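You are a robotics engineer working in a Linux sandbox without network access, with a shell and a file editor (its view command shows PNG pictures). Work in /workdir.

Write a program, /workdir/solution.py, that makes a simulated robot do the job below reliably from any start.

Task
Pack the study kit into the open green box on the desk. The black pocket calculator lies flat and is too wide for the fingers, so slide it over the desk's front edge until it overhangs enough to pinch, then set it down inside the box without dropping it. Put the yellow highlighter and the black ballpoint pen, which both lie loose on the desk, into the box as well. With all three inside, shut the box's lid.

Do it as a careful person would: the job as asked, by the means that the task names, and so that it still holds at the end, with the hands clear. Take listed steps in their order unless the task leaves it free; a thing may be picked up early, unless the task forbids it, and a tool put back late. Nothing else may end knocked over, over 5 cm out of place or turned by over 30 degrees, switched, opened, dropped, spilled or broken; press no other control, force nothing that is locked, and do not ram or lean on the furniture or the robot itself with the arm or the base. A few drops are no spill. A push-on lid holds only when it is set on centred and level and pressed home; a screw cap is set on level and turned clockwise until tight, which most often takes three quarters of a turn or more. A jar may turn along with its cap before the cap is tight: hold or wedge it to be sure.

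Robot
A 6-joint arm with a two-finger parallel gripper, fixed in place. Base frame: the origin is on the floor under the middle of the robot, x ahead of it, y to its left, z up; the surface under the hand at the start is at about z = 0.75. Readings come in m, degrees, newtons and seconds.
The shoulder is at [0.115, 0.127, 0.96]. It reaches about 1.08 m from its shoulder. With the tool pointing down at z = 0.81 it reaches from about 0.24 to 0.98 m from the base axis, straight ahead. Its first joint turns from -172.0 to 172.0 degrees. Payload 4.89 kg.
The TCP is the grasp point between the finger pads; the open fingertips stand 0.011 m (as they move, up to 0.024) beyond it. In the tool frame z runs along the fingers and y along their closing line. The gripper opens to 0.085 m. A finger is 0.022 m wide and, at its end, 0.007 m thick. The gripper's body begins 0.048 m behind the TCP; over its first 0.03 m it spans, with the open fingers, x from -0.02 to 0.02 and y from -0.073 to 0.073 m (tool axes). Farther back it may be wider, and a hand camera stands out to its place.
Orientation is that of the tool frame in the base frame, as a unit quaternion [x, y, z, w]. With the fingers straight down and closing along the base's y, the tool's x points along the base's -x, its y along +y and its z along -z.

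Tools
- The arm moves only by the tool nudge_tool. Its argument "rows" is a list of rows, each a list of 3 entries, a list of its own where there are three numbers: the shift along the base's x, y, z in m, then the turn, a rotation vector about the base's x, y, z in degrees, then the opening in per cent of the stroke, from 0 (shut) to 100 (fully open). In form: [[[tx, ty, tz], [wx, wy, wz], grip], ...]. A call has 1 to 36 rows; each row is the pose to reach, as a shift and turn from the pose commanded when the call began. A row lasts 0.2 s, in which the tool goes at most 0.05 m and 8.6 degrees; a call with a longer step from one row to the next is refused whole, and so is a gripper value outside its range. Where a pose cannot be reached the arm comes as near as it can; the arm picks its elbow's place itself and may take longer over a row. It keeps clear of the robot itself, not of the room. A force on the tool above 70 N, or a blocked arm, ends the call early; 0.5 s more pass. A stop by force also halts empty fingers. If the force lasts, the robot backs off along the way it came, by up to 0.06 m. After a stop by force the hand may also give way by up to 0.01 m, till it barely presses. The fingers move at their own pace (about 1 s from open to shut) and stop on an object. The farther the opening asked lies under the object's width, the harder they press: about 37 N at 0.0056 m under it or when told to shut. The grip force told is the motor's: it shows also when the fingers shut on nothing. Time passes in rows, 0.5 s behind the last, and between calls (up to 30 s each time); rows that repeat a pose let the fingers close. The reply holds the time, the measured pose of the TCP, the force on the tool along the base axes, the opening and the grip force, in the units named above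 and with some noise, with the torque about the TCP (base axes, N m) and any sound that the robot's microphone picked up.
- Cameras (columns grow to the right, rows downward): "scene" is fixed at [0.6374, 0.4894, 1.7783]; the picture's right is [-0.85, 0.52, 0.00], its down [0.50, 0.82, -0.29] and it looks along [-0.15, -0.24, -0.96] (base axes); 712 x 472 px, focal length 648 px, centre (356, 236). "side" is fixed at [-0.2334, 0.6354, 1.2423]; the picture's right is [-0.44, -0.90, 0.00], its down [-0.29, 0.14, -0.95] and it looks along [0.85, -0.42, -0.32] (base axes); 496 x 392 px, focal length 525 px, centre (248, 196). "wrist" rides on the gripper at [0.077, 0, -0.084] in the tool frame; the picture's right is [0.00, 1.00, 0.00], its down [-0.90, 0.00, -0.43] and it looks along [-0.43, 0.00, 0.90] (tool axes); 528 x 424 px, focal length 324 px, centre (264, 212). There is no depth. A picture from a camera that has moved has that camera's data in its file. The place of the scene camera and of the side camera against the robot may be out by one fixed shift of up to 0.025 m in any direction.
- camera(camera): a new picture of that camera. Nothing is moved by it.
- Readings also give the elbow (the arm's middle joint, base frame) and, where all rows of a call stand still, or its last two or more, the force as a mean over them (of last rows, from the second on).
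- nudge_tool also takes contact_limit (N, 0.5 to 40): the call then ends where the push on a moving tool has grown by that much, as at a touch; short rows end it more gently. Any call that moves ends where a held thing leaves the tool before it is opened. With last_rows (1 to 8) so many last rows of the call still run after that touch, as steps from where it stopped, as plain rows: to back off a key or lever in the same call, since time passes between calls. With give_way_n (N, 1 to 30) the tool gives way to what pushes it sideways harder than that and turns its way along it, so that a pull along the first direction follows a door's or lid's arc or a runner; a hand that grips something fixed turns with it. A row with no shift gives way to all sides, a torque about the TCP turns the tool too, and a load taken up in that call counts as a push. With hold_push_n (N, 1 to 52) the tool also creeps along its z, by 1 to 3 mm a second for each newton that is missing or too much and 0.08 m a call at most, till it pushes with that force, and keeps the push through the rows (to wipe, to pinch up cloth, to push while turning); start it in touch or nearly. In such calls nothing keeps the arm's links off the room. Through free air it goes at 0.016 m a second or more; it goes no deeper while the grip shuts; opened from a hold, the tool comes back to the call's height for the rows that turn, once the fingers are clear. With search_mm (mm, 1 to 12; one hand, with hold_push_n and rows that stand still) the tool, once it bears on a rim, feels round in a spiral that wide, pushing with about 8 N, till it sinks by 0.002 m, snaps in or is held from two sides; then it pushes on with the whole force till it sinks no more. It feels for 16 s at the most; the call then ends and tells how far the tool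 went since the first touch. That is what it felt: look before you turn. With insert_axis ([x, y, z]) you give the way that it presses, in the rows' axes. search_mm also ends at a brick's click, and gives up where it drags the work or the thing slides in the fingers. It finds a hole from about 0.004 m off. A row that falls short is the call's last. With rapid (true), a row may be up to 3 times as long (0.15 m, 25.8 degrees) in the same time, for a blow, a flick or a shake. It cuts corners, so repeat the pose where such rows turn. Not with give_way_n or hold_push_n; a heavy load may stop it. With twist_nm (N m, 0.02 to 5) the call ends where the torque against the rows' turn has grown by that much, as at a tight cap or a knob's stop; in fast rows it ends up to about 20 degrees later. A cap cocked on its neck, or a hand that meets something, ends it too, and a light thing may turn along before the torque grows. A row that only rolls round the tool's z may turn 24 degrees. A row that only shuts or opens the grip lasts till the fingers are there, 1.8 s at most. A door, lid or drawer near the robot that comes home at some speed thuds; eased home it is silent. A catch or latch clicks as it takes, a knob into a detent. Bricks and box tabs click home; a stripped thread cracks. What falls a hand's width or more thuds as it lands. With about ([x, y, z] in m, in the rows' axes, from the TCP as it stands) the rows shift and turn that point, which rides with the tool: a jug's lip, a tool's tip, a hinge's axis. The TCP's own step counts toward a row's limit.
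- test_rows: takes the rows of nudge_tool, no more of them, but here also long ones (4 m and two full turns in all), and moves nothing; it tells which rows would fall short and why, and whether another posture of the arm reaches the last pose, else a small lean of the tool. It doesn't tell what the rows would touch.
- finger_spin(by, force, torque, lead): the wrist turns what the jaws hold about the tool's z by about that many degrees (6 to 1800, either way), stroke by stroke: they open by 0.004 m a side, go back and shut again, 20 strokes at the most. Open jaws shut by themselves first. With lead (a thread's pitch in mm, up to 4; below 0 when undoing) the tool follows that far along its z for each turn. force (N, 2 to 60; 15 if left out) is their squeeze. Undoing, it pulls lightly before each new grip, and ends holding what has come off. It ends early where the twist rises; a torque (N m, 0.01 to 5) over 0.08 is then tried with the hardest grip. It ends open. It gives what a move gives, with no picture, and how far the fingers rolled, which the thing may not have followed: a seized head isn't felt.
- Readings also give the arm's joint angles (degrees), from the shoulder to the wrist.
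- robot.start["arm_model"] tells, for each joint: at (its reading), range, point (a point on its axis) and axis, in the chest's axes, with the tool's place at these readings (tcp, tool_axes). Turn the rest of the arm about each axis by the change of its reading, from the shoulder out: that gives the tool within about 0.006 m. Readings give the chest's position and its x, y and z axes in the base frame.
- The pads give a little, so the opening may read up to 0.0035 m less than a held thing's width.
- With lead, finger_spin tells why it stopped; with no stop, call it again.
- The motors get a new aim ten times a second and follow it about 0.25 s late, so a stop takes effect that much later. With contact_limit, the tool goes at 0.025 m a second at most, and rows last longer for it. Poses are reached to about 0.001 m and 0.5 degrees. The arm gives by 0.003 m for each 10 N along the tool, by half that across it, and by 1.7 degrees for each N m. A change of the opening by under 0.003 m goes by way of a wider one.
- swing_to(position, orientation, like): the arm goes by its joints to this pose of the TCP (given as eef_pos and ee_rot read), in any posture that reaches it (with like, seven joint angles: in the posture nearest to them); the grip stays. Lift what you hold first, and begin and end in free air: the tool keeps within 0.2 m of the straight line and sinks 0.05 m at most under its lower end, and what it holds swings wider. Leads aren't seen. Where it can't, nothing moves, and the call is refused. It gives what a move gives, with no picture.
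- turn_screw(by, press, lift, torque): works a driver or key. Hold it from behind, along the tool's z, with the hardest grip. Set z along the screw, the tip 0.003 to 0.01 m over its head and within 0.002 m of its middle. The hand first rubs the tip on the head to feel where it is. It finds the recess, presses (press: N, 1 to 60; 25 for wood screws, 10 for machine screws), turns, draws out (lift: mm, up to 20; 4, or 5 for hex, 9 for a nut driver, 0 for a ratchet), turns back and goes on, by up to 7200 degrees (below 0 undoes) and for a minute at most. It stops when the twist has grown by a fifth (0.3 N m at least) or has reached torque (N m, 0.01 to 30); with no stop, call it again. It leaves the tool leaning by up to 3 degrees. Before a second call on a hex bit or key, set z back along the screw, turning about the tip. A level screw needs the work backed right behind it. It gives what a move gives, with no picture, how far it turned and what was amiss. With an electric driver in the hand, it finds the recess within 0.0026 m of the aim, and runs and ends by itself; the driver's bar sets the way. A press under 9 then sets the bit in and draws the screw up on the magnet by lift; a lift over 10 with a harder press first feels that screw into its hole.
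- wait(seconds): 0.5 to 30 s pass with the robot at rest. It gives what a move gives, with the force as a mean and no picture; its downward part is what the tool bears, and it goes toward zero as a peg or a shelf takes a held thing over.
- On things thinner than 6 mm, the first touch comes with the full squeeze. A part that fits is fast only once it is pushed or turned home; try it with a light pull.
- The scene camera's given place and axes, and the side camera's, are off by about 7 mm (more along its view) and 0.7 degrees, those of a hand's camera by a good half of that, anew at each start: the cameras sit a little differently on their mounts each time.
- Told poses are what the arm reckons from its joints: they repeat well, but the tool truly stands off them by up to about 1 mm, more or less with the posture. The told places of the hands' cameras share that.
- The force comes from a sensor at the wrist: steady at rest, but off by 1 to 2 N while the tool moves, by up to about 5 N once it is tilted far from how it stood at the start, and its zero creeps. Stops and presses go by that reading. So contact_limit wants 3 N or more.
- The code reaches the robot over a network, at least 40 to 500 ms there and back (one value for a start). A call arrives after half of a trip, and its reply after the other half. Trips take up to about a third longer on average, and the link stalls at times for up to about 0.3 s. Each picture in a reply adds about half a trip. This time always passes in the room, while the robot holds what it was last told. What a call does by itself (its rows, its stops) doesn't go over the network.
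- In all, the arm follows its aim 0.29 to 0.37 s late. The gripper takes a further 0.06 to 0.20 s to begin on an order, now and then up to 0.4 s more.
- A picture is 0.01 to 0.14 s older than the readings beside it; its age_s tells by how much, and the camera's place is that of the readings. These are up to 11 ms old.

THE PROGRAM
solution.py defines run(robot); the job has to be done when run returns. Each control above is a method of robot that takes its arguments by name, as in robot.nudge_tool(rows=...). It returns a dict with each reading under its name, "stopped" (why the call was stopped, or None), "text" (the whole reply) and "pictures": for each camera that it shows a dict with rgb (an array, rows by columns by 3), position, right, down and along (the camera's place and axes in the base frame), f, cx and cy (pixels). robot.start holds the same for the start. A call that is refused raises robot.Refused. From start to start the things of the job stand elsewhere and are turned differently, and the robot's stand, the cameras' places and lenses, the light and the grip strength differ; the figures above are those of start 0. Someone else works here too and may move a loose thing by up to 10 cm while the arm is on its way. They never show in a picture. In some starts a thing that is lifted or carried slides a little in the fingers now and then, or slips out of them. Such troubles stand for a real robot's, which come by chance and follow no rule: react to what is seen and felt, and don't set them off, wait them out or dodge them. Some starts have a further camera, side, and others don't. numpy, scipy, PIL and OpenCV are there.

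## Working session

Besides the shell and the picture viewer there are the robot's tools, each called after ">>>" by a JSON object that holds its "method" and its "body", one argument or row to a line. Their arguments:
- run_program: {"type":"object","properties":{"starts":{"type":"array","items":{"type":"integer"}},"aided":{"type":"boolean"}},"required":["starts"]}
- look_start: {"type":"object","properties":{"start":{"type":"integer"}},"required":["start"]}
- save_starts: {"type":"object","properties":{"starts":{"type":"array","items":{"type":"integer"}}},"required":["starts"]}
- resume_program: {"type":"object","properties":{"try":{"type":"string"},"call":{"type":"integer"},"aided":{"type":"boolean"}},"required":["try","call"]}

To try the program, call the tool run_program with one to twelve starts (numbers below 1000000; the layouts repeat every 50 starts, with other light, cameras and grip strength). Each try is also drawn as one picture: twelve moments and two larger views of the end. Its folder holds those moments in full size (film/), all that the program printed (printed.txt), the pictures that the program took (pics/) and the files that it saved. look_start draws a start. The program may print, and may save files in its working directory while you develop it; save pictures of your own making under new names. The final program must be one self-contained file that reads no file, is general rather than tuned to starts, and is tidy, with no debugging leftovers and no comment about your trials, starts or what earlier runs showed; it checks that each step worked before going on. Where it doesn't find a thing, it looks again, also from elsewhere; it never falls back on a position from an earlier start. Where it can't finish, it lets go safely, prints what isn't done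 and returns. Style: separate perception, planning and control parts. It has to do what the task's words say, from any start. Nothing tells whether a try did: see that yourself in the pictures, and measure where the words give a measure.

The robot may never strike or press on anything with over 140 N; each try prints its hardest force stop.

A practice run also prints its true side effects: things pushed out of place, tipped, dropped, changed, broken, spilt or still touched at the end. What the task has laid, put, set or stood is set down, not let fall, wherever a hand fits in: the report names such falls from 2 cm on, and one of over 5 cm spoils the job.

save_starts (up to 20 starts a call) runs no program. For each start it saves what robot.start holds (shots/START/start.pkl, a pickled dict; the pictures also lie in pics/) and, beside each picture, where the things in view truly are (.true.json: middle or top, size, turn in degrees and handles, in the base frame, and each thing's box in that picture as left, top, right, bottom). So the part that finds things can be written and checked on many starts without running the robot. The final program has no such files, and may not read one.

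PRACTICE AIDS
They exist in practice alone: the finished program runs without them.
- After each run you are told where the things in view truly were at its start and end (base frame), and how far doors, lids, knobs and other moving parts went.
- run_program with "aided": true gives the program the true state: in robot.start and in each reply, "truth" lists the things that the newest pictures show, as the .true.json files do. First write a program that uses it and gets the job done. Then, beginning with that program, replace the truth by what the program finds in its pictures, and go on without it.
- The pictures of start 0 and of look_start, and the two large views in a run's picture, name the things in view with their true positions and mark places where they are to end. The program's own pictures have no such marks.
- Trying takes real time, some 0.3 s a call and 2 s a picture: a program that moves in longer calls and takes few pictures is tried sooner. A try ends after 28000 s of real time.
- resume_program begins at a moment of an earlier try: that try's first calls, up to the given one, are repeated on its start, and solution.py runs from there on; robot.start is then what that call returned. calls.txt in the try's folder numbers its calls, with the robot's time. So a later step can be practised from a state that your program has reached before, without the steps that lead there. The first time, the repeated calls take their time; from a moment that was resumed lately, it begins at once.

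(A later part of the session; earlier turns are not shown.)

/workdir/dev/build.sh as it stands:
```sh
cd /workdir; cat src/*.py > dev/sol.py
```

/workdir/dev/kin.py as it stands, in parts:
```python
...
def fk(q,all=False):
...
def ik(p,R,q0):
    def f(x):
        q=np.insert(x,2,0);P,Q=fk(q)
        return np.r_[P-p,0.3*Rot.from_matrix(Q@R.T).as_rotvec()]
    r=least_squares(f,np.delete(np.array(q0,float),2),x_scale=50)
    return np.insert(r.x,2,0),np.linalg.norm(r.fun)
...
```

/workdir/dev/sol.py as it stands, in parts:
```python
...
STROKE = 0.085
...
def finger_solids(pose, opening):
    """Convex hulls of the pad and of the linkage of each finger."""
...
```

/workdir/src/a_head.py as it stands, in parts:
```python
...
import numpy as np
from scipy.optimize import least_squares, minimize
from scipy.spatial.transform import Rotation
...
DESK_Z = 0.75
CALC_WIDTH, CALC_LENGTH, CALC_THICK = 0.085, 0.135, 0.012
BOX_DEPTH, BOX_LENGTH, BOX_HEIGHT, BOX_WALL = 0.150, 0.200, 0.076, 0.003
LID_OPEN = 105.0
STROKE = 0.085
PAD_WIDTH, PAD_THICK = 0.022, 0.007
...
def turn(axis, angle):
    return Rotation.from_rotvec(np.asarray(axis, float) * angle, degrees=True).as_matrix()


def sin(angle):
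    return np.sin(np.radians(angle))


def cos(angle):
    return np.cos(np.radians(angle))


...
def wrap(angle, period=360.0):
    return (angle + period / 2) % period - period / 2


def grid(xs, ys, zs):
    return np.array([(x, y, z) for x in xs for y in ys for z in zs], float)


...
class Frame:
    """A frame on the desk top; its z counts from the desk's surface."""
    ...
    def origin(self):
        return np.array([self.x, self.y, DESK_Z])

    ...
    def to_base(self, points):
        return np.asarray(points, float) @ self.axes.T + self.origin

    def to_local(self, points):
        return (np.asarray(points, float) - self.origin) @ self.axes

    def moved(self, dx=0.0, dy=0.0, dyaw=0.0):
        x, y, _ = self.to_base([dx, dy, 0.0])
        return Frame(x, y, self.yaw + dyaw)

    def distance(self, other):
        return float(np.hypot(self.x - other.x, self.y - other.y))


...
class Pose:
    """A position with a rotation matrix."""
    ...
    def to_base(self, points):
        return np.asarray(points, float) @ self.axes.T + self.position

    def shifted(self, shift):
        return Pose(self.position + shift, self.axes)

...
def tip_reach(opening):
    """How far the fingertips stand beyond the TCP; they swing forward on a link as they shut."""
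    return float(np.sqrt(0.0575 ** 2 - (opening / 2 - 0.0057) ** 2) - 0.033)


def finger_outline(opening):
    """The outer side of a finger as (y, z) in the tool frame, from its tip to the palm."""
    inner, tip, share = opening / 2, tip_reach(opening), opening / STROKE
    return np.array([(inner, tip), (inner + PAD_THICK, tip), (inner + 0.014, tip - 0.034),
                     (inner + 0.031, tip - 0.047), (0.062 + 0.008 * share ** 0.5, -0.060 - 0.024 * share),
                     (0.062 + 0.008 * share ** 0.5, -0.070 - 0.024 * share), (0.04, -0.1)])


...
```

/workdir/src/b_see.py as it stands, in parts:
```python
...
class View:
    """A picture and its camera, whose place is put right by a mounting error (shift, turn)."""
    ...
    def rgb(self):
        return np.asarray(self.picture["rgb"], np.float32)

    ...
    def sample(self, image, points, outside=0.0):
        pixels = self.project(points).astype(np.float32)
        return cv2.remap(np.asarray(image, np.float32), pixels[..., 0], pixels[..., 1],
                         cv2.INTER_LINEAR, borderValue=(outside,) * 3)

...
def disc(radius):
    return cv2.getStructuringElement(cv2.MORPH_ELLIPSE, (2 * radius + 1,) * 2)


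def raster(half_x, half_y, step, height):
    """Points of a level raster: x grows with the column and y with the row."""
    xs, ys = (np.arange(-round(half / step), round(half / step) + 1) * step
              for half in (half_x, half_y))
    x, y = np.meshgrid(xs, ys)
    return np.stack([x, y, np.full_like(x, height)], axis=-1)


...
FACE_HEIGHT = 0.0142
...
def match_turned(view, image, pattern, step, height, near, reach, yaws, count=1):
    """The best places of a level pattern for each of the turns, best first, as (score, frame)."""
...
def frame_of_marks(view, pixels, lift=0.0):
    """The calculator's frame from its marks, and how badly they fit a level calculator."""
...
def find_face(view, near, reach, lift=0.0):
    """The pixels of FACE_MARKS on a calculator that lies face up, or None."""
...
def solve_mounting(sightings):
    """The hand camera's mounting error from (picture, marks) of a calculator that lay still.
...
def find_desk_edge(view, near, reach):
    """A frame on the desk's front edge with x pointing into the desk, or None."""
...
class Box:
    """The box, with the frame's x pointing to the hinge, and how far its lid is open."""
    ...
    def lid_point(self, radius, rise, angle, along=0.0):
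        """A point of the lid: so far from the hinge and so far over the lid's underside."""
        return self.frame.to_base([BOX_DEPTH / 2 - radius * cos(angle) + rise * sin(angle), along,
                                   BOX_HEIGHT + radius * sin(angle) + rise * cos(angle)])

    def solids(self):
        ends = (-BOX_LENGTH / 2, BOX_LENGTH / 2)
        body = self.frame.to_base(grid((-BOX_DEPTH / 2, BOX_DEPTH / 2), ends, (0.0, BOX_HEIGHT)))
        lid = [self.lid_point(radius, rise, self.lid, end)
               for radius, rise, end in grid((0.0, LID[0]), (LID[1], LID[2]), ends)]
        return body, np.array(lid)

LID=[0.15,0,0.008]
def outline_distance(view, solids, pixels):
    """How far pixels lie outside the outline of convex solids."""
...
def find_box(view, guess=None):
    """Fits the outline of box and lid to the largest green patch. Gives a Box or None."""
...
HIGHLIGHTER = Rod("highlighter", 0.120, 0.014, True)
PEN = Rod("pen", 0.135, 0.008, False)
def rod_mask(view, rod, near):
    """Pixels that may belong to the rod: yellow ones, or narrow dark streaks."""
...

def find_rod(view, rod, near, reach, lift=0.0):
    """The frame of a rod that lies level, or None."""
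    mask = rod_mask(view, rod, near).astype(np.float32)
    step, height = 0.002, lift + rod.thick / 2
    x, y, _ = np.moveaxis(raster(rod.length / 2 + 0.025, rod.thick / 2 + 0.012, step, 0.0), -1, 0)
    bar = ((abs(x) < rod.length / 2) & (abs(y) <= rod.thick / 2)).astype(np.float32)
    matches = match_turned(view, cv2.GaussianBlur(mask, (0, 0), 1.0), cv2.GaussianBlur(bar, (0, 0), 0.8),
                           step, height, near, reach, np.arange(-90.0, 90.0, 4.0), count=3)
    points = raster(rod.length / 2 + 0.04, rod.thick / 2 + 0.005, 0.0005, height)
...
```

View /workdir/dev/m1.png

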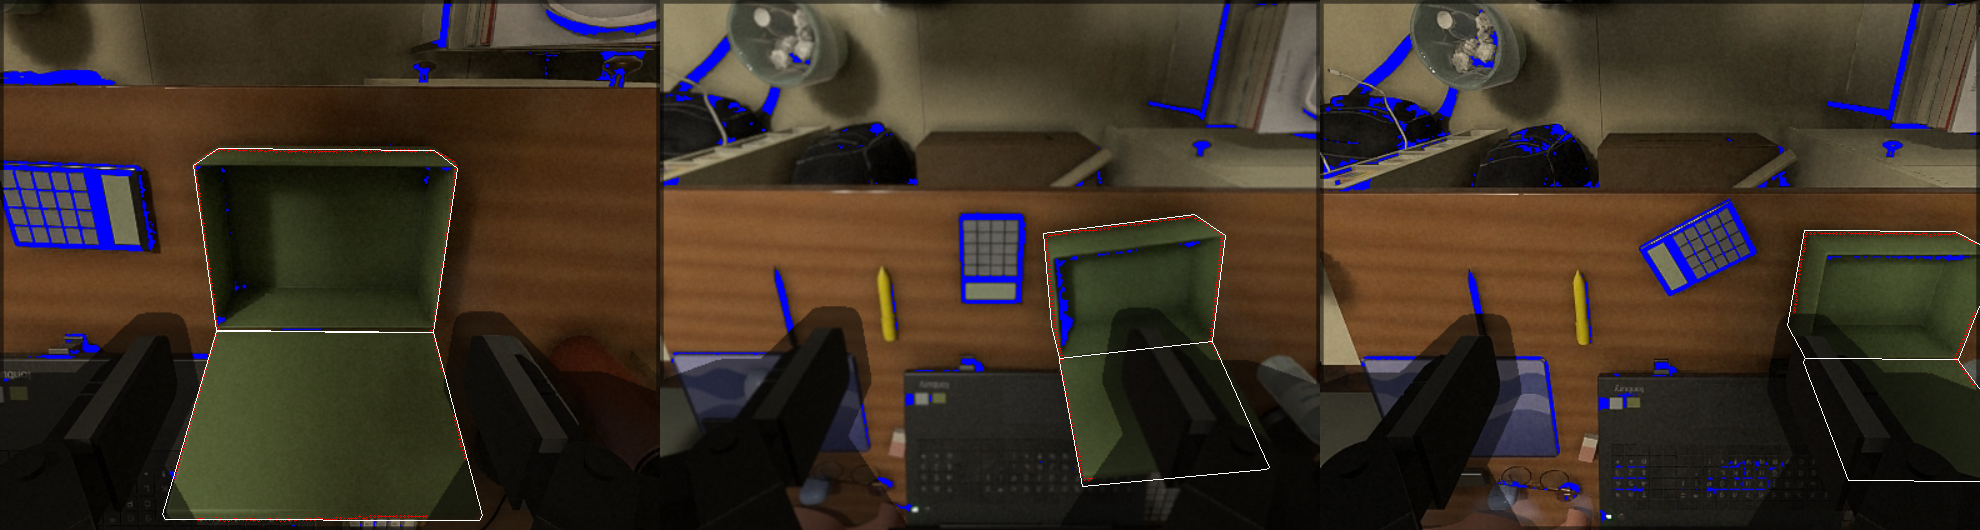

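```bash
cd /workdir; python3 - <<'E'
s=open('src/a_head.py').read()
s=s.replace("LID_OPEN = 105.0","LID_LENGTH, LID_THICK, LID_OPEN = 0.152, 0.009, 105.0")
s=s.replace("from scipy.optimize import least_squares, minimize","from scipy.optimize import least_squares")
open('src/a_head.py','w').write(s)
s=open('src/b_see.py').read()
s=s.replace("grid((0.0, LID[0]), (LID[1], LID[2]), ends)","grid((0.0, LID_LENGTH), (0.001, LID_THICK), ends)").replace("LID=[0.15,0,0.008]\n","\n")
i=s.index("def find_rod(")
s=s[:i]+'''def fit_rod(view, mask, rod, frame, height):
    """Centres a frame on the streak under it. Gives None if the streak isn't the rod's size."""
    step = 0.0005
    points = raster(rod.length / 2 + 0.04, rod.thick / 2 + 0.005, step, height)
    for _ in range(2):
        inside = view.sample(mask, frame.to_base(points)) > 0.5
        if inside.sum() < 500:
            return None
        _, labels = cv2.connectedComponents(cv2.dilate(inside.astype(np.uint8), np.ones((1, 9), np.uint8)))
        x, y, _ = points[inside & (labels == np.bincount(labels[inside]).argmax())].T
        if np.ptp(x) < rod.length / 2:
            return None
        slope, offset = np.polyfit(x, y, 1)
        middle = (x.min() + x.max()) / 2
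        frame = frame.moved(middle, offset + slope * middle, np.degrees(slope))
    thick = len(x) * step ** 2 / np.ptp(x)
    return frame if abs(np.ptp(x) - rod.length) < 0.02 and 0.65 < thick / rod.thick < 1.8 else None


def stands_out(view, frame, height):
    """Whether a dark streak has the same light ground on both sides, unlike a rim or a shadow."""
    left, middle, right = (
        view.sample(view.rgb, frame.moved(dy=offset).to_base(raster(0.045, 0.001, 0.001, height))).mean(axis=0)
        for offset in (-0.013, 0.0, 0.013))
    ratio = np.median(np.log((left + 4) / (right + 4)), axis=0)
    darkness = np.median(middle.max(axis=1) / (np.minimum(left.max(axis=1), right.max(axis=1)) + 1))
    return np.ptp(ratio) < 0.35 and darkness < 0.55


def find_rod(view, rod, near, reach, allowed):
    """The frame of a rod that lies level at a place for which allowed(frame) holds, or None."""
    mask = rod_mask(view, rod, near).astype(np.float32)
    step, height = 0.002, rod.thick / 2
    x, y, _ = np.moveaxis(raster(rod.length / 2 + 0.025, rod.thick / 2 + 0.012, step, 0.0), -1, 0)
    bar = ((abs(x) < rod.length / 2) & (abs(y) <= rod.thick / 2)).astype(np.float32)
    matches = match_turned(view, cv2.GaussianBlur(mask, (0, 0), 1.0), cv2.GaussianBlur(bar, (0, 0), 0.8),
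                           step, height, near, reach, np.arange(-90.0, 90.0, 4.0), count=4)
    for score, guess in matches:
        if score > 0.5 and allowed(guess):
            frame = fit_rod(view, mask, rod, guess, height)
            if frame and (rod.yellow or stands_out(view, frame, height)):
                return frame
    return None


def rod_in_box(rod, view, box, earlier_view, earlier_box):
    """Whether a streak of the rod's colour has appeared in the box since an earlier view."""
    step = 0.001
    points = raster(BOX_DEPTH / 2 - BOX_WALL, BOX_LENGTH / 2 - BOX_WALL, step, BOX_WALL + FACE_HEIGHT)
    if rod.yellow:
        mask = view.sample(rod_mask(view, rod, box.frame), box.frame.to_base(points)) > 0.5
    else:
        now, before = (v.sample(cv2.GaussianBlur(v.rgb[..., 1], (0, 0), 0.8), b.frame.to_base(points)) + 4
                       for v, b in ((view, box), (earlier_view, earlier_box)))
        change = now / before
        mask = change < 0.6 * cv2.morphologyEx(np.minimum(change, np.median(change)), cv2.MORPH_CLOSE, disc(9))
    mask = cv2.morphologyEx(mask.astype(np.uint8), cv2.MORPH_OPEN, disc(2))
    print('   in-box share', mask.sum() * step ** 2 / (rod.length * rod.thick))  #DEV
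    return mask.sum() * step ** 2 > 0.2 * rod.length * rod.thick


'''
open('src/b_see.py','w').write(s)
E
cat > src/c_plan.py <<'E'
# --------------------------------------------------------------------------------------
# Planning
# --------------------------------------------------------------------------------------

TRAVEL_Z = DESK_Z + 0.29        # the fingertips pass over the open lid
OVERHANG = 0.030                # of the calculator's long side; its middle stays on the desk
SET_DOWN_PITCH = 58.0           # the shallowest slope at which the hand clears the front wall
CAMERA_IN_TOOL = np.array([0.077, 0.0, -0.084])


@dataclass(frozen=True)
class Step:
    """A pose of the tool with the fingers' opening."""
    pose: Pose
    opening: float


def downward(yaw=0.0, tilt=0.0):
    """Tool axes with the fingers down, closing along the y of a frame turned by yaw."""
    return turn(Z, yaw) @ turn(Y, tilt) @ np.diag([-1.0, 1.0, -1.0])


def forward(yaw, pitch, lean=0.0):
    """Tool axes pointing along yaw and pitch under the level, one finger over the other."""
    return turn(Z, yaw) @ turn(Y, pitch) @ np.array([Y, Z, X]).T @ turn(Y, lean)


def viewpoint(target, distance, yaw=0.0, tilt=0.0):
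    """The pose from which the hand camera sees a point in the part that the fingers leave free."""
    axes = downward(yaw, tilt)
    return Pose(target - axes @ (CAMERA_IN_TOOL + distance * np.array([-sin(15), 0.0, cos(15)])), axes)


def hand_points(step):
    """Points on the outside of the fingers, the gripper's body and its camera."""
    outline = finger_outline(step.opening)
    sides = np.concatenate([np.linspace(a, b, 8) for a, b in zip(outline, outline[1:])])
    fingers = [(x, side * y, z) for y, z in sides for side in (-1, 1) for x in (-0.012, 0.012)]
    body = [(0.042 * cos(a), 0.042 * sin(a), z) for a in range(0, 360, 30) for z in np.arange(-0.27, -0.06, 0.02)]
    camera = grid((0.06, 0.085, 0.11), (-0.025, 0.0, 0.025), (-0.12, -0.095, -0.07))
    return step.pose.to_base(np.vstack([fingers, body, camera]))


def block_distance(points, low, high):
    beyond = np.maximum(np.asarray(low) - points, points - np.asarray(high))
    return np.linalg.norm(np.maximum(beyond, 0), axis=-1) + np.minimum(beyond.max(axis=-1), 0)


def box_clearance(box, points, hollow=False):
    """The least distance from points to the lid and to the box, or to its walls if hollow."""
    local = box.frame.to_local(points)
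    half = np.array([BOX_DEPTH / 2, BOX_LENGTH / 2, 0.0])
    body = block_distance(local, -half - Z, half + BOX_HEIGHT * Z)
    if hollow:
        inner = half - (BOX_WALL, BOX_WALL, -1.0)
        body = np.maximum(body, -block_distance(local, -inner, inner))
    on_lid = (local - (BOX_DEPTH / 2, 0.0, BOX_HEIGHT)) @ turn(Y, box.lid)
    lid = block_distance(on_lid, (-LID_LENGTH - 0.008, -half[1], 0.0), (0.0, half[1], LID_THICK))
    return float(min(body.min(), lid.min()))


def wrist_yaws(frame, box, height, opening):
    """The tool's two yaws that line up with a frame, the one with room and a short turn first."""
    def cost(yaw):
        step = Step(Pose(frame.origin + height * Z, downward(yaw)), opening)
        return abs(yaw) + 10000 * max(0.0, 0.015 - box_clearance(box, hand_points(step)))
    return sorted((wrap(frame.yaw), wrap(frame.yaw + 180)), key=cost)


def between(first, second, count):
    values = np.linspace((first.x, first.y, first.yaw), (second.x, second.y, second.yaw), count + 1)
    return [Frame(*value) for value in values[1:]]


def plan_slide(calculator, edge, box, rods):
    """Frames for the calculator: a spot with room, turned square there, and over the edge."""
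    half = np.array([CALC_WIDTH / 2, CALC_LENGTH / 2, 1.0])
    footprint = grid(np.linspace(-half[0], half[0], 7), np.linspace(-half[1] - 0.006, half[1] + 0.006, 11), [0.01])
    pens = [frame.to_base(grid(np.linspace(-0.07, 0.07, 8), [0.0], [0.0])) for frame in rods]
    square = calculator.yaw + wrap(edge.yaw - calculator.yaw, 180)
    _, along, _ = edge.to_local(calculator.origin)

    def at(inward, sideways, yaw):
        return Frame(*edge.to_base([inward, along + sideways, 0.0])[:2], yaw)

    def crowding(frames):
        gap = box_clearance(box, np.vstack([frame.to_base(footprint) for frame in frames]))
        pen_gap = min((block_distance(frame.to_local(pen), -half, half).min()
                       for frame in frames for pen in pens), default=1.0)
        return 60 * max(0.0, 0.012 - gap) + 15 * max(0.0, 0.015 - pen_gap)

    def way_to(spot):
        return between(calculator, spot, 3) + between(spot, Frame(spot.x, spot.y, square), 6)

    spots = [at(inward, sideways, calculator.yaw)
             for inward in (0.06, 0.08, 0.10) for sideways in np.arange(-0.14, 0.15, 0.01)]
    spot = min(spots, key=lambda spot: spot.distance(calculator) + crowding(way_to(spot)))
    turned = Frame(spot.x, spot.y, square)

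    def cost(goal):
        wrist = goal.to_base([-0.32, 0.0, 0.0])
        cramped = max(0.0, 0.25 - np.hypot(wrist[0] - 0.06, wrist[1])) + max(0.0, 0.12 - goal.y)
        return goal.distance(spot) + 4 * cramped + crowding(between(turned, goal, 5) + [goal.moved(0.035)])

    goal = min((at(CALC_WIDTH / 2 - OVERHANG, sideways, edge.yaw) for sideways in np.arange(-0.2, 0.25, 0.005)),
               key=cost)
    return spot, turned, Frame(goal.x, goal.y, square)


def lower_pad_at(point, axes, depth, opening):
    """The step that has the lower finger's pad touch a point so far back from its tip."""
    return Step(Pose(point + axes @ (0.0, opening / 2, depth - tip_reach(opening)), axes), opening)


def plan_pinch(calculator, edge, lean):
    """The level pose that pinches the overhang, and how deep the fingers then lie on it."""
    frame = Frame(calculator.x, calculator.y, edge.yaw + wrap(calculator.yaw - edge.yaw, 180))
    rim = frame.to_base([-CALC_WIDTH / 2, -0.012 * sin(lean), 0.001])
    skew = lean + frame.yaw - edge.yaw
    depth = (-edge.to_local(rim)[0] - 0.004 - PAD_WIDTH / 2 * abs(sin(skew))) / cos(skew)
    return lower_pad_at(rim, forward(frame.yaw, 0.0, lean), depth, CALC_THICK).pose, depth


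def leaning_step(box, foot, slope, pitch, lean, depth, opening):
    """The step that props the calculator at a slope, its low edge so far from the back wall."""
    top = box.frame.to_base([BOX_DEPTH / 2 - BOX_WALL - foot - CALC_WIDTH * cos(slope), 0.0,
                             BOX_WALL + CALC_WIDTH * sin(slope)])
    return lower_pad_at(top, forward(box.frame.yaw, pitch, lean), depth, opening)


def plan_carry(pinch, depth, lean, edge, box):
    """Poses from the pinch, over the desk all the way, till the far edge meets the box's floor."""
    landing = leaning_step(box, 0.018, SET_DOWN_PITCH, SET_DOWN_PITCH, lean, depth, CALC_THICK).pose
    above = landing.shifted((BOX_HEIGHT + 0.022) * Z - 0.015 * box.frame.axes[:, 0])
    lifted = pinch.shifted(0.025 * Z)
    inward = pinch.shifted(0.04 * Z + 0.025 * edge.axes[:, 0])
    raised = np.r_[(pinch.position + 0.045 * edge.axes[:, 0])[:2], above.position[2]]
    return [lifted, inward, Pose(raised, above.axes), above, landing.shifted(0.02 * Z), landing]


def plan_lay_down(box, depth, lean, last_pitch, last_lean):
    """Steps that open the fingers and let the calculator's high edge down along the lower pad.

    The fingertip goes as low as the front wall allows. Gives its last height and the steps.
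    """
    for height in np.arange(0.014, 0.05, 0.002):
        rest = min(depth, 0.02)
        propped, last = np.degrees(np.arcsin(np.array([height + rest * sin(last_pitch), height]) / CALC_WIDTH))
        keys = np.array([
            (0.018, SET_DOWN_PITCH, SET_DOWN_PITCH, lean, depth, CALC_THICK),
            (0.018, SET_DOWN_PITCH - 4, SET_DOWN_PITCH + 2, lean, depth, 0.028),
            (0.014, (SET_DOWN_PITCH + propped) / 2, last_pitch - 3, last_lean, depth, 0.046),
            (0.008, propped, last_pitch, last_lean, rest, 0.054),
            (0.005, last, last_pitch, last_lean, -0.002, 0.054)])
        steps = [leaning_step(box, *values) for a, b in zip(keys, keys[1:]) for values in np.linspace(a, b, 8)[1:]]
        if box_clearance(box, np.vstack([hand_points(step) for step in steps[14:]]), hollow=True) > 0.004:
            break
    return height, steps


def rod_pose(frame, yaw, height, roll=0.0):
    """The pose whose nearly shut fingertips are so high over a frame's origin."""
    axes = turn(Z, yaw) @ turn(X, roll) @ downward()
    return Pose(frame.origin + height * Z - tip_reach(0.012) * axes[:, 2], axes)


def plan_lid(box, lean):
    """Steps that take the lid's edge between the fingers and follow its arc till it is shut."""
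    opening, depth = 0.044, 0.022

    def step(angle, gap=0.0, back=0.0):
        pitch = np.interp(angle, (0.0, 70.0), (45.0, 75.0))
        axes = forward(box.frame.yaw, pitch, lean)
        inward = forward(box.frame.yaw, min(pitch, angle))[:, 2]
        tip = box.lid_point(LID_LENGTH, LID_THICK, angle) + depth * inward
        reach = tip_reach(opening) + PAD_WIDTH / 2 * abs(sin(lean)) + back
        return Step(Pose(tip + axes @ (0.0, gap - opening / 2, -reach), axes), opening)

    start = LID_OPEN if box.lid > LID_OPEN - 12 else box.lid
    approach = [step(start, 0.012, 0.06), step(start, 0.012)]
    return approach, [step(angle) for angle in np.linspace(start, 2.0, int(start / 3) + 2)], step(-1.5)


E
sh dev/build.sh; cd dev; cat > t6.py <<'E'
from sol import *
import kin,time
np.set_printoptions(precision=1,suppress=True,linewidth=200)
b=Box(Frame(.555,.453,0),105)
for lean in(0,-15,-25,20):
    print('landing',lean,[round(1000*box_clearance(b,hand_points(leaning_step(b,.018,p,p,lean,.025,.012)),True),1) for p in(50,54,58,62)])
def armclear(q,b):
    P=kin.fk(q,True);wc=P[6]+(P[6]-kin.fk(q)[0])*0.1/0.142
    pts=np.vstack([np.linspace(P[3],P[4],12),np.linspace(P[4],P[5],6),np.linspace(P[5],wc,6)])
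    return box_clearance(b,pts)-0.05
for pe,le in[(82,0),(78,0),(74,0),(70,0),(65,0),(80,15),(75,15),(70,15),(80,25),(75,25),(70,25),(65,25)]:
    h,st=plan_lay_down(b,.025,0,pe,le);o=[]
    for bx in[(.555,.40),(.555,.453),(.605,.503),(.655,.453),(.655,.503),(.655,.57)]:
        B=Box(Frame(*bx,0),105);_,s2=plan_lay_down(B,.025,0,pe,le);q=[30,50,0,60,-40,-100,-70];m=[]
        for s in s2[6::7]:
            q,e=kin.ik(s.pose.position,s.pose.axes,q);m.append((q[4] if e<1e-3 else -99,armclear(q,B)*1000))
        o.append(np.min(m,0).round().astype(int))
    print(pe,le,round(h,3),np.array([1000*box_clearance(b,hand_points(s),True) for s in st[::4]]).round(),*o)
t=time.time();print(plan_slide(Frame(.511,.14,-134),Frame(.43,.2,0),Box(Frame(.555,.403,0),105),[Frame(.595,.003,0),Frame(.6,-.147,0)]),time.time()-t)
E
python3 t6.py
```

```text
landing 0 [-0.6, 7.2, 15.5, 23.3]
landing -15 [-0.4, 5.5, 13.1, 19.3]
landing -25 [-0.8, 3.1, 9.6, 17.4]
landing 20 [-0.7, 3.5, 11.9, 19.9]
82 0 0.014 [16. 15. 19. 16.  9.  6.  9.] [-59  13] [-64  12] [-95  10] [-99  13] [-99  16] [-99  28]
78 0 0.014 [16. 15. 17. 19. 14.  9.  8.] [-54  18] [-59  16] [-76  16] [-77  18] [-99  21] [-99  34]
74 0 0.02 [16. 15. 17. 19. 15. 10.  7.] [-50  30] [-55  27] [-70  27] [-70  30] [-99  31] [-99  44]
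70 0 0.024 [16. 15. 16. 16. 13.  9.  5.] [-45  41] [-51  38] [-64  37] [-63  41] [-99  39] [-99  52]
65 0 0.036 [16. 15. 16. 13. 11. 10. 11.] [-41  58] [-46  54] [-58  54] [-57  58] [-69  56] [-99  65]
80 15 0.014 [16. 15. 17. 16. 10.  6.  9.] [-45  22] [-49  20] [-60  20] [-63  22] [-71  20] [-99  29]
75 15 0.02 [16. 15. 16. 16. 14.  9.  6.] [-40  38] [-43  36] [-53  35] [-56  38] [-62  36] [-99  40]
70 15 0.03 [16. 15. 16. 15. 13. 13. 10.] [-35  57] [-40  53] [-51  52] [-50  57] [-58  54] [-99  52]
80 25 0.014 [16. 15. 16. 15.  7.  5.  7.] [-39  21] [-41  21] [-51  21] [-54  21] [-59  21] [-99  24]
75 25 0.02 [16. 15. 15. 17. 12.  7.  6.] [-35  40] [-40  41] [-51  40] [-49  40] [-58  40] [-99  38]
70 25 0.03 [16. 15. 16. 15. 13. 12.  8.] [-35  61] [-40  59] [-51  58] [-49  60] [-58  59] [-99  57]
65 25 0.036 [16. 15. 16. 12. 10.  8.  8.] [-35  77] [-40  73] [-51  72] [-49  77] [-58  74] [-99  71]
(Frame(x=np.float64(0.51), y=np.float64(0.14000000000000012), yaw=-134), Frame(x=np.float64(0.51), y=np.float64(0.14000000000000012), yaw=-180.0), Frame(x=np.float64(0.4425), y=np.float64(0.21500000000000025), yaw=-180.0)) 0.17170357704162598
```

```bash
cd /workdir; python3 - <<'E'
s=open('src/c_plan.py').read()
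i=s.index("def plan_lay_down");j=s.index("def rod_pose")
s=s[:i]+'''def plan_lay_down(box, depth, lean, last_lean):
    """Steps that open the fingers and let the calculator's high edge down along the lower pad.

    The hand stands up meanwhile, so that it fits between the calculator and the front wall.
    """
    keys = np.array([
        # foot, slope, pitch, lean, depth, opening
        (0.018, SET_DOWN_PITCH, SET_DOWN_PITCH, lean, depth, CALC_THICK),
        (0.018, 54.0, 60.0, lean, depth, 0.028),
        (0.014, 42.0, 75.0, last_lean, depth, 0.046),
        (0.008, 25.0, 78.0, last_lean, min(depth, 0.02), 0.054),
        (0.005, 11.0, 78.0, last_lean, -0.002, 0.054)])
    return [leaning_step(box, *values) for a, b in zip(keys, keys[1:]) for values in np.linspace(a, b, 9)[1:]]


'''+s[j:]
open('src/c_plan.py','w').write(s)
E
cat > src/d_ctl.py <<'E'
# --------------------------------------------------------------------------------------
# Control
# --------------------------------------------------------------------------------------

class Trouble(Exception):
    """A step didn't work."""


class Arm:
    """Moves the tool through poses and keeps track of what was commanded."""

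    ROWS_PER_CALL = 36

    def __init__(self, robot):
        self.robot = robot
        self.reading = robot.start
        self.pose = self.measured
        self.opening = min(self.width, STROKE)

    @property
    def measured(self):
        return Pose(np.array(self.reading["eef_pos"], float),
                    Rotation.from_quat(self.reading["ee_rot"]).as_matrix())

    @property
    def width(self):
        return self.reading["grip_width"]

    @property
    def flipped(self):
        return self.reading["joint angles"][5] < 0

    def _rows(self, steps):
        return [[(step.pose.position - self.pose.position).tolist(),
                 Rotation.from_matrix(step.pose.axes @ self.pose.axes.T).as_rotvec(degrees=True).tolist(),
                 float(np.clip(100 * step.opening / STROKE, 0, 100))] for step in steps]

    def follow(self, steps, **options):
        """Runs one row for each step. Gives why the arm stopped early, or None."""
        for first in range(0, len(steps), self.ROWS_PER_CALL):
            part = steps[first:first + self.ROWS_PER_CALL]
            self.reading = self.robot.nudge_tool(rows=self._rows(part), **options)
            trace(self, part)  #DEV
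            if self.reading["stopped"]:
                self.pose = self.measured
                self.opening = part[0].opening if part[0].opening == part[-1].opening else self.width
                return self.reading["stopped"]
            self.pose, self.opening = part[-1].pose, part[-1].opening
        return None

    def line(self, poses, stride, spin=7.0, opening=None):
        """Steps along straight lines through poses, which ease in at the start and out at the end."""
        opening = self.opening if opening is None else opening
        poses = [self.pose, *poses]
        legs = [(b.position - a.position, Rotation.from_matrix(b.axes @ a.axes.T).as_rotvec(degrees=True))
                for a, b in zip(poses, poses[1:])]
        steps = []
        for index, (start, (shift, twist)) in enumerate(zip(poses, legs)):
            count = int(np.ceil(max(np.linalg.norm(shift) / stride, np.linalg.norm(twist) / spin, 1e-3)))
            ease = [0.25, 0.6] if np.linalg.norm(shift) / count > 0.008 else []
            lengths = (ease if index == 0 else []) + [1.0] * count + (ease[::-1] if index == len(legs) - 1 else [])
            steps += [Step(Pose(start.position + share * shift, turn(twist, share) @ start.axes), opening)
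                      for share in np.cumsum(lengths) / sum(lengths)]
        return steps

    def move(self, *poses, stride=0.04, spin=7.0, opening=None):
        """Goes through free air and comes to rest."""
        steps = self.line(poses, stride, spin, opening)
        stopped = self.follow(steps + steps[-1:])
        if stopped:
            raise Trouble(f"the arm was stopped ({stopped})")
        self.pose = self.measured
        if np.linalg.norm(self.pose.position - poses[-1].position) > 0.015:
            raise Trouble("the arm fell short of its aim")

    def feel(self, pose, stride=0.002, limit=4.0):
        """Goes slowly toward a pose. Tells whether it touched something on the way."""
        return self.follow(self.line([pose], stride), contact_limit=limit) is not None

    def press(self, poses, force, stride=0.008, spin=4.0):
        """Goes through poses while it bears down with a force."""
        self.follow([Step(self.pose, self.opening)] * 5, hold_push_n=force)
        for pose in poses:
            stopped = self.follow(self.line([pose], stride, spin), hold_push_n=force)
            if stopped:
                raise Trouble(f"the arm was stopped ({stopped})")

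    def grip(self, opening):
        """Sets the fingers and waits for them. Gives the width that they reach."""
        self.follow([Step(self.pose, opening)] * 3)
        return self.width

    def can_reach(self, poses):
        reply = self.robot.test_rows(rows=self._rows([Step(pose, self.opening) for pose in poses]))
        log('  test', reply["text"][:150])  #DEV
        return "every row is in reach" in reply["text"]

    def swing(self, pose, like):
        self.reading = self.robot.swing_to(position=pose.position.tolist(), like=list(like),
                                           orientation=Rotation.from_matrix(pose.axes).as_quat().tolist())
        trace(self, [])  #DEV
        self.pose = self.measured
        if self.reading["stopped"]:
            raise Trouble(f"the arm was stopped ({self.reading['stopped']})")


class Packer:
    """The job, step by step."""

    WORK_AREA = Frame(0.62, 0.15, 0.0)
    LOOKOUTS = [(0.60, 0.22, 0.0), (0.60, 0.45, 0.0), (0.64, -0.05, 0.0), (0.66, 0.2, 60.0), (0.5, 0.2, -60.0)]
    TURNING_PLACE = np.array([0.48, 0.15, 1.12])
    UPRIGHT_WRIST = (0, -10, 0, 105, 95, 90, 90)
    FLIPPED_WRIST = (0, -15, 0, 120, 0, -90, -90)

    def __init__(self, robot):
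        self.robot = robot
        self.arm = Arm(robot)
        self.mounting = None
        self.box = None
        self.box_view = None
        self.edge = None

    # Looking

    def look(self):
        picture = self.robot.camera(camera="wrist")["pictures"]["wrist"]
        keep(self, picture)  #DEV
        return View(picture, np.zeros(6) if self.mounting is None else self.mounting,
                    finger_solids(self.arm.measured, self.arm.width))

    def travel(self, pose, opening=STROKE):
        """Takes the empty hand to a pose: straight if the box leaves room, else over it."""
        steps = self.arm.line([pose], 0.02, opening=opening)
        if self.box and min(box_clearance(self.box, hand_points(step)) for step in steps) > 0.025:
            self.arm.move(pose, opening=opening)
            return
        start, end = (p.shifted(max(0.0, TRAVEL_Z - p.position[2]) * Z) for p in (self.arm.pose, pose))
        if start.position[2] > self.arm.pose.position[2] + 0.01:
            self.arm.move(start)
        self.arm.move(end, pose, opening=opening)

    def look_at(self, frame, distance, yaw=0.0, tilt=0.0):
        self.travel(viewpoint(frame.origin, distance, yaw, tilt))
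        return self.look()

    def search(self, name, find, first=0):
        """Looks from one lookout after the other till find(view, near) gives something."""
        for x, y, yaw in self.LOOKOUTS[first:] + self.LOOKOUTS[:first]:
            near = Frame(x, y, 0.0)
            found = find(self.look_at(near, 0.5, yaw), near)
            if found is not None:
                return found
        raise Trouble(f"the {name} wasn't found")

    def calibrate(self):
        """Measures how the hand camera sits on its mount, with the calculator's keys as the target."""
        def sight(view, near):
            marks = find_face(view, near, 0.3)
            return None if marks is None else (view.picture, marks)

        self.box = self.search("box", lambda view, near: find_box(view), first=1)
        sightings = [self.search("calculator", sight)]
        spot, _ = frame_of_marks(View(sightings[0][0]), sightings[0][1])
        for distance, yaw in ((0.39, -75.0), (0.39, 75.0), (0.24, 20.0)):
            sightings.append(sight(self.look_at(spot, distance, yaw), spot))
        if None in sightings:
            raise Trouble("the calculator was lost from view")
        mounting, misfit = solve_mounting(sightings)
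        log('mounting', (mounting * 1000).round(1), misfit)  #DEV
        if misfit > 0.8:
            raise Trouble("the views of the calculator don't agree")
        self.mounting = mounting

    def locate_box(self):
        """Measures the box from straight above, where its outline is its rim."""
        for _ in range(4):
            aim = self.box or self.search("box", lambda view, near: find_box(view), first=1)
            self.box_view = self.look_at(aim.frame.moved(-0.02), 0.41, aim.frame.yaw, 8.0)
            self.box = find_box(self.box_view, aim)
            log('box', self.box)  #DEV
            if self.box and self.box.frame.distance(aim.frame) < 0.02:
                return self.box
        raise Trouble("the box couldn't be measured")

    def locate_calculator(self, near):
        """Measures the calculator and the desk's edge from above."""
        view = self.look_at(near.moved(), 0.3, 0.0, 20.0)
        calculator = find_calculator(view, near, 0.16)
        self.edge = find_desk_edge(view, Frame(near.x, near.y, 0.0), 0.3) or self.edge
        log('calc', calculator, 'edge', self.edge)  #DEV
        if calculator is None or self.edge is None:
            raise Trouble("the calculator and the desk's edge weren't both seen")
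        return calculator

    def on_desk(self, frame):
        """Whether a place lies on the desk and outside the box."""
        inside = (abs(self.box.frame.to_local(frame.origin)[:2]) < (BOX_DEPTH / 2, BOX_LENGTH / 2)).all()
        return not inside and (self.edge is None or 0.0 < self.edge.to_local(frame.origin)[0] < 0.4)

    # The calculator

    def drag(self, calculator, frames, behind=0.0):
        """Presses both fingertips on the calculator and slides it through frames.

        Does nothing if, seen from close by, it isn't where it was.
        """
        arm = self.arm
        height = CALC_THICK + tip_reach(STROKE)
        yaws = wrist_yaws(frames[-1], self.box, height, STROKE)
        twist = yaws[0] - frames[-1].yaw
        spot = calculator.to_local(calculator.origin + behind * self.edge.axes[:, 0])
        touch = Pose(calculator.to_base(spot) + height * Z, downward(calculator.yaw + twist))
        self.travel(touch.shifted(0.10 * Z))
        arm.move(touch.shifted(0.05 * Z))
        seen = find_calculator(self.look(), calculator, 0.05)
        log('  close', seen)  #DEV
        if seen is None or seen.distance(calculator) > 0.004 or abs(wrap(seen.yaw - calculator.yaw, 180)) > 3:
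            arm.move(touch.shifted(0.12 * Z))
            return calculator
        arm.move(touch.shifted(0.008 * Z))
        if not arm.feel(touch.shifted(-0.008 * Z)) or abs(arm.pose.position[2] - touch.position[2]) > 0.004:
            arm.move(touch.shifted(0.12 * Z))
            return calculator
        level = (arm.pose.position[2] - DESK_Z) * Z
        arm.press([Pose(frame.to_base(spot) + level, downward(frame.yaw + twist)) for frame in frames], 9.0)
        arm.move(arm.pose.shifted(0.02 * Z), stride=0.006)
        arm.move(arm.pose.shifted(0.09 * Z))
        return frames[-1]

    def slide_to_edge(self):
        """Turns the calculator square to the desk's edge and slides it out till it overhangs."""
        def survey(view, near):
            self.edge = find_desk_edge(view, near, 0.35) or self.edge
            calculator = find_calculator(view, near, 0.35)
            if calculator is None or not self.on_desk(calculator):
                return None
            rods = [find_rod(view, rod, calculator, 0.25, self.on_desk) for rod in (HIGHLIGHTER, PEN)]
            return calculator, [frame for frame in rods if frame]

        calculator, rods = self.search("calculator", survey)
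        log('rods', rods)  #DEV
        for _ in range(8):
            calculator = self.locate_calculator(calculator)
            inward = self.edge.to_local(calculator.origin)[0]
            askew = abs(wrap(calculator.yaw - self.edge.yaw, 180))
            if askew < 4 and -0.003 < CALC_WIDTH / 2 - inward - OVERHANG < 0.006:
                return calculator
            spot, turned, goal = plan_slide(calculator, self.edge, self.box, rods)
            if askew > 10:
                calculator = self.drag(calculator, [spot, turned], behind=max(0.0, 0.02 - inward))
            else:
                calculator = self.drag(calculator, [goal] if inward < 0.05 else [turned, goal], behind=0.006)
        raise Trouble("the calculator didn't come to overhang the edge")

    def set_wrist(self, flipped):
        """Only with its wrist flipped does the arm hold the tool level so near its own base."""
        if self.arm.flipped != flipped:
            upright, level = (Pose(self.TURNING_PLACE, forward(0.0, pitch)) for pitch in (90.0, 20.0))
            self.travel(upright if flipped else level)
            self.arm.swing(*((level, self.FLIPPED_WRIST) if flipped else (upright, self.UPRIGHT_WRIST)))

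    def choose_leans(self, calculator):
        """The least sideways leans of the tool with which the pinch and the laying down are in reach."""
        for lean in (0.0, -10.0, 10.0, -18.0, 20.0, -26.0, -34.0):
            pinch, depth = plan_pinch(calculator, self.edge, lean)
            before = pinch.shifted(-(depth + 0.018) * pinch.axes[:, 2])
            way = [before.shifted(0.12 * Z), before.shifted(0.06 * Z), before, pinch,
                   *plan_carry(pinch, depth, lean, self.edge, self.box)]
            if self.arm.can_reach(way):
                for last_lean in (0.0, 12.0, 24.0, 34.0, 42.0):
                    if self.arm.can_reach(way + [s.pose for s in plan_lay_down(self.box, depth, lean, last_lean - 3)[3::4]]):
                        return lean, last_lean
        raise Trouble("no level pinch is in reach")

    def pack_calculator(self):
        arm = self.arm
        self.set_wrist(False)
        if self.mounting is None:
            self.calibrate()
        if self.calculator_in_box():
            return
        calculator = self.slide_to_edge()

        self.set_wrist(True)
        lean, last_lean = self.choose_leans(calculator)
        pinch, depth = plan_pinch(calculator, self.edge, lean)
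        log('leans', lean, last_lean, depth)  #DEV
        before = pinch.shifted(-(depth + 0.012) * pinch.axes[:, 2])
        arm.move(Pose(pinch.position + 0.12 * Z, forward(self.edge.yaw, 55.0, lean)), opening=0.05)
        seen = find_calculator(self.look(), calculator, 0.05)
        log('  flipped', seen)  #DEV
        arm.move(before.shifted(0.07 * Z), before, opening=0.04)
        self.look()  #DEV
        if arm.feel(pinch, stride=0.004):
            raise Trouble("a finger met something short of the pinch")
        arm.grip(0.02)
        if not CALC_THICK - 0.005 < arm.grip(0.0) < CALC_THICK + 0.004:
            raise Trouble("the pinch missed the calculator")
        self.look(); extra(self)  #DEV

        *way, landing = plan_carry(pinch, depth, lean, self.edge, self.box)
        arm.move(*way[:2], stride=0.012)
        arm.move(*way[2:-1], stride=0.03, spin=6.0)
        self.look(); extra(self)  #DEV
        arm.move(way[-1], stride=0.02)
        arm.feel(landing.shifted(-0.008 * Z), limit=3.0)
        early = arm.pose.position[2] - landing.position[2]
        log('early', early)  #DEV
        self.look(); extra(self)  #DEV
        steps = plan_lay_down(self.box, depth - early / sin(SET_DOWN_PITCH), lean, last_lean)
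        for k in range(0, 32, 4):  #DEV
            arm.follow(steps[k:k + 4]); self.look()  #DEV
        arm.move(arm.pose.shifted(-0.02 * arm.pose.axes[:, 2]), stride=0.004)
        arm.move(arm.pose.shifted(0.04 * Z), Pose(arm.pose.position + 0.10 * Z - 0.03 * X, forward(self.box.frame.yaw, 55.0, last_lean)),
                 Pose(np.r_[self.box.frame.to_base([-0.09, -0.03, 0])[:2], TRAVEL_Z], forward(self.box.frame.yaw, 30.0, last_lean)))
        self.set_wrist(False)
        if not self.calculator_in_box():
            raise Trouble("the calculator isn't seen in the box")

    def calculator_in_box(self):
        box = self.locate_box()
        calculator = find_calculator(self.box_view, box.frame, 0.06, lift=BOX_WALL)
        log('calc in box', calculator and box.frame.to_local(calculator.origin).round(4))  #DEV
        return calculator is not None and calculator.distance(box.frame) < 0.06

    # The pens

    def pick_rod(self, rod):
        arm = self.arm
        frame = self.search(rod.name, lambda view, near: find_rod(view, rod, near, 0.3, self.on_desk), first=2)
        for _ in range(4):
            log(rod.name, frame)  #DEV
            yaw = wrist_yaws(frame, self.box, 0.025, 0.04)[0]
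            self.travel(rod_pose(frame, yaw, 0.10), opening=0.05)
            arm.move(rod_pose(frame, yaw, 0.05))
            aim, frame = frame, find_rod(self.look(), rod, frame, 0.05, self.on_desk)
            if frame is None:
                raise Trouble(f"the {rod.name} is no longer where it was")
            if frame.distance(aim) < 0.015 and abs(wrap(frame.yaw - aim.yaw, 180)) < 8:
                break
        log('  close', frame)  #DEV
        yaw += wrap(frame.yaw - yaw, 180)
        arm.move(rod_pose(frame, yaw, 0.018), opening=rod.thick + 0.02)
        if arm.feel(rod_pose(frame, yaw, 0.001), stride=0.003):
            arm.move(arm.pose.shifted(0.0015 * Z))
        if not rod.thick - 0.004 < arm.grip(0.0) < rod.thick + 0.005:
            raise Trouble(f"the fingers missed the {rod.name}")

    def pack_rod(self, rod, lane, roll):
        arm = self.arm
        earlier = self.box_view, self.box
        self.pick_rod(rod)
        box = self.box
        spot, yaw = box.frame.moved(lane), box.frame.yaw + 90.0
        over = BOX_HEIGHT + 0.025
        arm.move(arm.pose.shifted(over * Z), rod_pose(box.frame.moved(-0.02, -0.2), yaw, over, roll),
                 rod_pose(box.frame.moved(-0.01), yaw, over, roll), stride=0.03)
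        self.look(); extra(self)  #DEV
        arm.move(rod_pose(spot, yaw, 0.05, roll), rod_pose(spot, yaw, 0.028, roll), stride=0.02)
        arm.feel(rod_pose(spot, yaw, 0.002, roll), limit=3.0)
        log('rod down', arm.pose.position[2] - rod_pose(spot, yaw, 0.0, roll).position[2])  #DEV
        arm.grip(rod.thick + 0.008)
        self.look()  #DEV
        arm.move(rod_pose(spot, yaw, 0.05, roll), rod_pose(box.frame.moved(-0.01), yaw, over, roll), stride=0.015)
        self.locate_box()
        if not rod_in_box(rod, self.box_view, self.box, *earlier):
            raise Trouble(f"the {rod.name} isn't seen in the box")

    # The lid

    def shut_lid(self):
        arm = self.arm
        approach, arc, home = plan_lid(self.box, 0.0)
        self.travel(approach[0].pose, approach[0].opening)
        self.look()  #DEV
        if arm.feel(approach[1].pose, stride=0.005):
            raise Trouble("a finger met the lid's edge")
        for k in range(0, len(arc), 4):  #DEV
            arm.follow(arc[k:k + 4]); self.look()  #DEV
        arm.feel(home.pose, stride=0.0015)
        extra(self)  #DEV
        arm.move(arm.pose.shifted(0.005 * Z - 0.05 * arm.pose.axes[:, 2]), stride=0.01)
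        if self.locate_box().lid > 4:
            raise Trouble("the lid isn't shut")


def run(robot):
    packer = Packer(robot)
    try:
        packer.pack_calculator()
        packer.pack_rod(HIGHLIGHTER, 0.018, -8.0)
        packer.pack_rod(PEN, -0.008, 0.0)
        packer.shut_lid()
    finally:
        dump()  #DEV
E
cat >> src/b_see.py <<'E'
def find_calculator(view, near, reach, lift=0.0):
    marks = find_face(view, near, reach, lift)
    return None if marks is None else frame_of_marks(view, marks, lift)[0]


E
cat > src/z_dev.py <<'E'


import pickle, re
_LOG, _KEEP = [], []
def log(*a):
    _LOG.append(re.sub(r'(\d\.\d{4})\d+', r'\1', ' '.join(str(x) for x in a).replace('np.float64', '')))
def trace(arm, part):
    l = arm.reading
    log('    t', l['time'], len(part), l['eef_pos'], 'F', l['contact_force'], 'w', l['grip_width'], l['grip_force'], 'q', [round(x) for x in l['joint angles']], l['stopped'] or '', *[x for x in l['text'].split('\n') if 'sound' in x or 'heard' in x or 'thud' in x or 'click' in x])
def keep(p, picture):
    _KEEP.append(dict(picture=picture, mounting=p.mounting, reading={k: v for k, v in p.arm.reading.items() if k != 'pictures'}))
    log('  pic', len(_KEEP) - 1)
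def extra(p):
    if 'truth' in p.robot.start and 'side' in p.robot.start['pictures']:
        p.robot.camera(camera='side')
def dump():
    pickle.dump(_KEEP, open('views.pkl', 'wb')); open('log.txt', 'w').write('\n'.join(_LOG) + '\n')
class _Spy:
    def __init__(s, r): s.r = r
    def __getattr__(s, n): return getattr(s.r, n)
    def camera(s, camera):
        r = s.r.camera(camera=camera)
        if 'truth' in r and camera == 'wrist':
            log('      truth', *['%s %s %s %s|' % (t['name'][-6:], t['centre'], t.get('yaw', t.get('now')), t.get('tilt', '')) for t in r['truth'] if 'centre' in t and t['name'] in ('calculator', 'keepsake box', 'keepsake box lid', 'highlighter', 'ballpoint pen')])
        return r
_run = run
def run(robot):
    try: _run(_Spy(robot))
    finally: dump()
E
cat > dev/build.sh <<'E'
cd /workdir; cat src/*.py > dev/sol.py; cp dev/sol.py solution.py; python3 -c "import solution"
E
sh dev/build.sh
```

```text
(no output)
```

>>> {"method": "run_program", "body": {
  "starts": [0],
  "aided": true
}}

```text
start 0: the program ran to its end; ended at 261 s after 147 calls; force stops 0; side effects: none; picture: runs/006_start0/film.png
truly, at the start (base frame, m): calculator middle [0.543, 0.22, 0.756], turned 43.0 degrees; keepsake box top [0.555, 0.453, 0.753], turned 180.0 degrees; highlighter middle [0.595, 0.053, 0.757], turned -90.0 degrees; keepsake box middle [0.555, 0.453, 0.788], turned -90.0 degrees; ballpoint pen middle [0.602, -0.097, 0.754], turned -90.0 degrees; keepsake box lid middle [0.656, 0.453, 0.896], turned to 105.0 degrees (shut 0.0, open 105.0); left mouse button middle [0.786, -0.132, 0.783], slid to -0.0 (shut 0.0, open 0.001); computer mouse middle [0.765, -0.15, 0.771], turned -76.0 degrees; phone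 stand plate middle [0.867, -0.245, 0.841], turned to -0.0 degrees (shut 0.0, open 50.0); fan rotor middle [0.474, -0.372, 0.838], turned to -0.0 degrees (shut 0.0, open 360.0); mouse mat middle [0.795, -0.152, 0.751], turned -90.0 degrees
truly, at the end (base frame, m): keepsake box middle [0.557, 0.453, 0.788], turned -90.0 degrees; keepsake box lid middle [0.557, 0.453, 0.833], turned to -0.0 degrees (shut 0.0, open 105.0); lid middle [0.716, 0.655, 0.923], turned -90.0 degrees; lamp head middle [0.81, 0.596, 1.206], turned to 0.0 degrees (shut 0.0, open 60.0); water bottle middle [0.716, 0.655, 0.839], turned -90.0 degrees; enter key middle [0.792, 0.532, 0.774], slid to -0.0 (shut 0.0, open 0.003); laptop middle [0.81, 0.258, 0.821], turned -90.0 degrees; flask middle [0.718, 0.745, 0.841], turned -90.0 degrees; laptop stand middle [0.805, 0.258, 0.797], turned -90.0 degrees; laptop lid middle [0.932, 0.258, 0.991], turned to 114.0 degrees (shut 0.0, open 114.0)
truly, parts that move: keepsake box lid turns from 0 (shut) to 105 (open) degrees: 105 at the start, -0 to 105 on the way, -0 at the end; left mouse button slides from 0 (shut) to 1 (open) mm: -0 at the start, -0 to -0 on the way, -0 at the end; phone stand plate turns from 0 (shut) to 50 (open) degrees: -0 at the start, -0 to -0 on the way, -0 at the end; fan rotor turns from 0 (shut) to 360 (open) degrees: -0 at the start, -0 to -0 on the way, -0 at the end; lamp head turns from 0 (shut) to 60 (open) degrees: 0 at the start, 0 to 0 on the way, 0 at the end; laptop lid turns from 0 (shut) to 114 (open) degrees: 114 at the start, 114 to 114 on the way, 114 at the end; laptop power button slides from 0 (shut) to 2 (open) mm: -0 at the start, -0 to -0 on the way, -0 at the end; enter key slides from 0 (shut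) to 3 (open) mm: -0 at the start, -0 to -0 on the way, -0 at the end
   in-box share 1.088095238095238
   in-box share 0.38055555555555554
```

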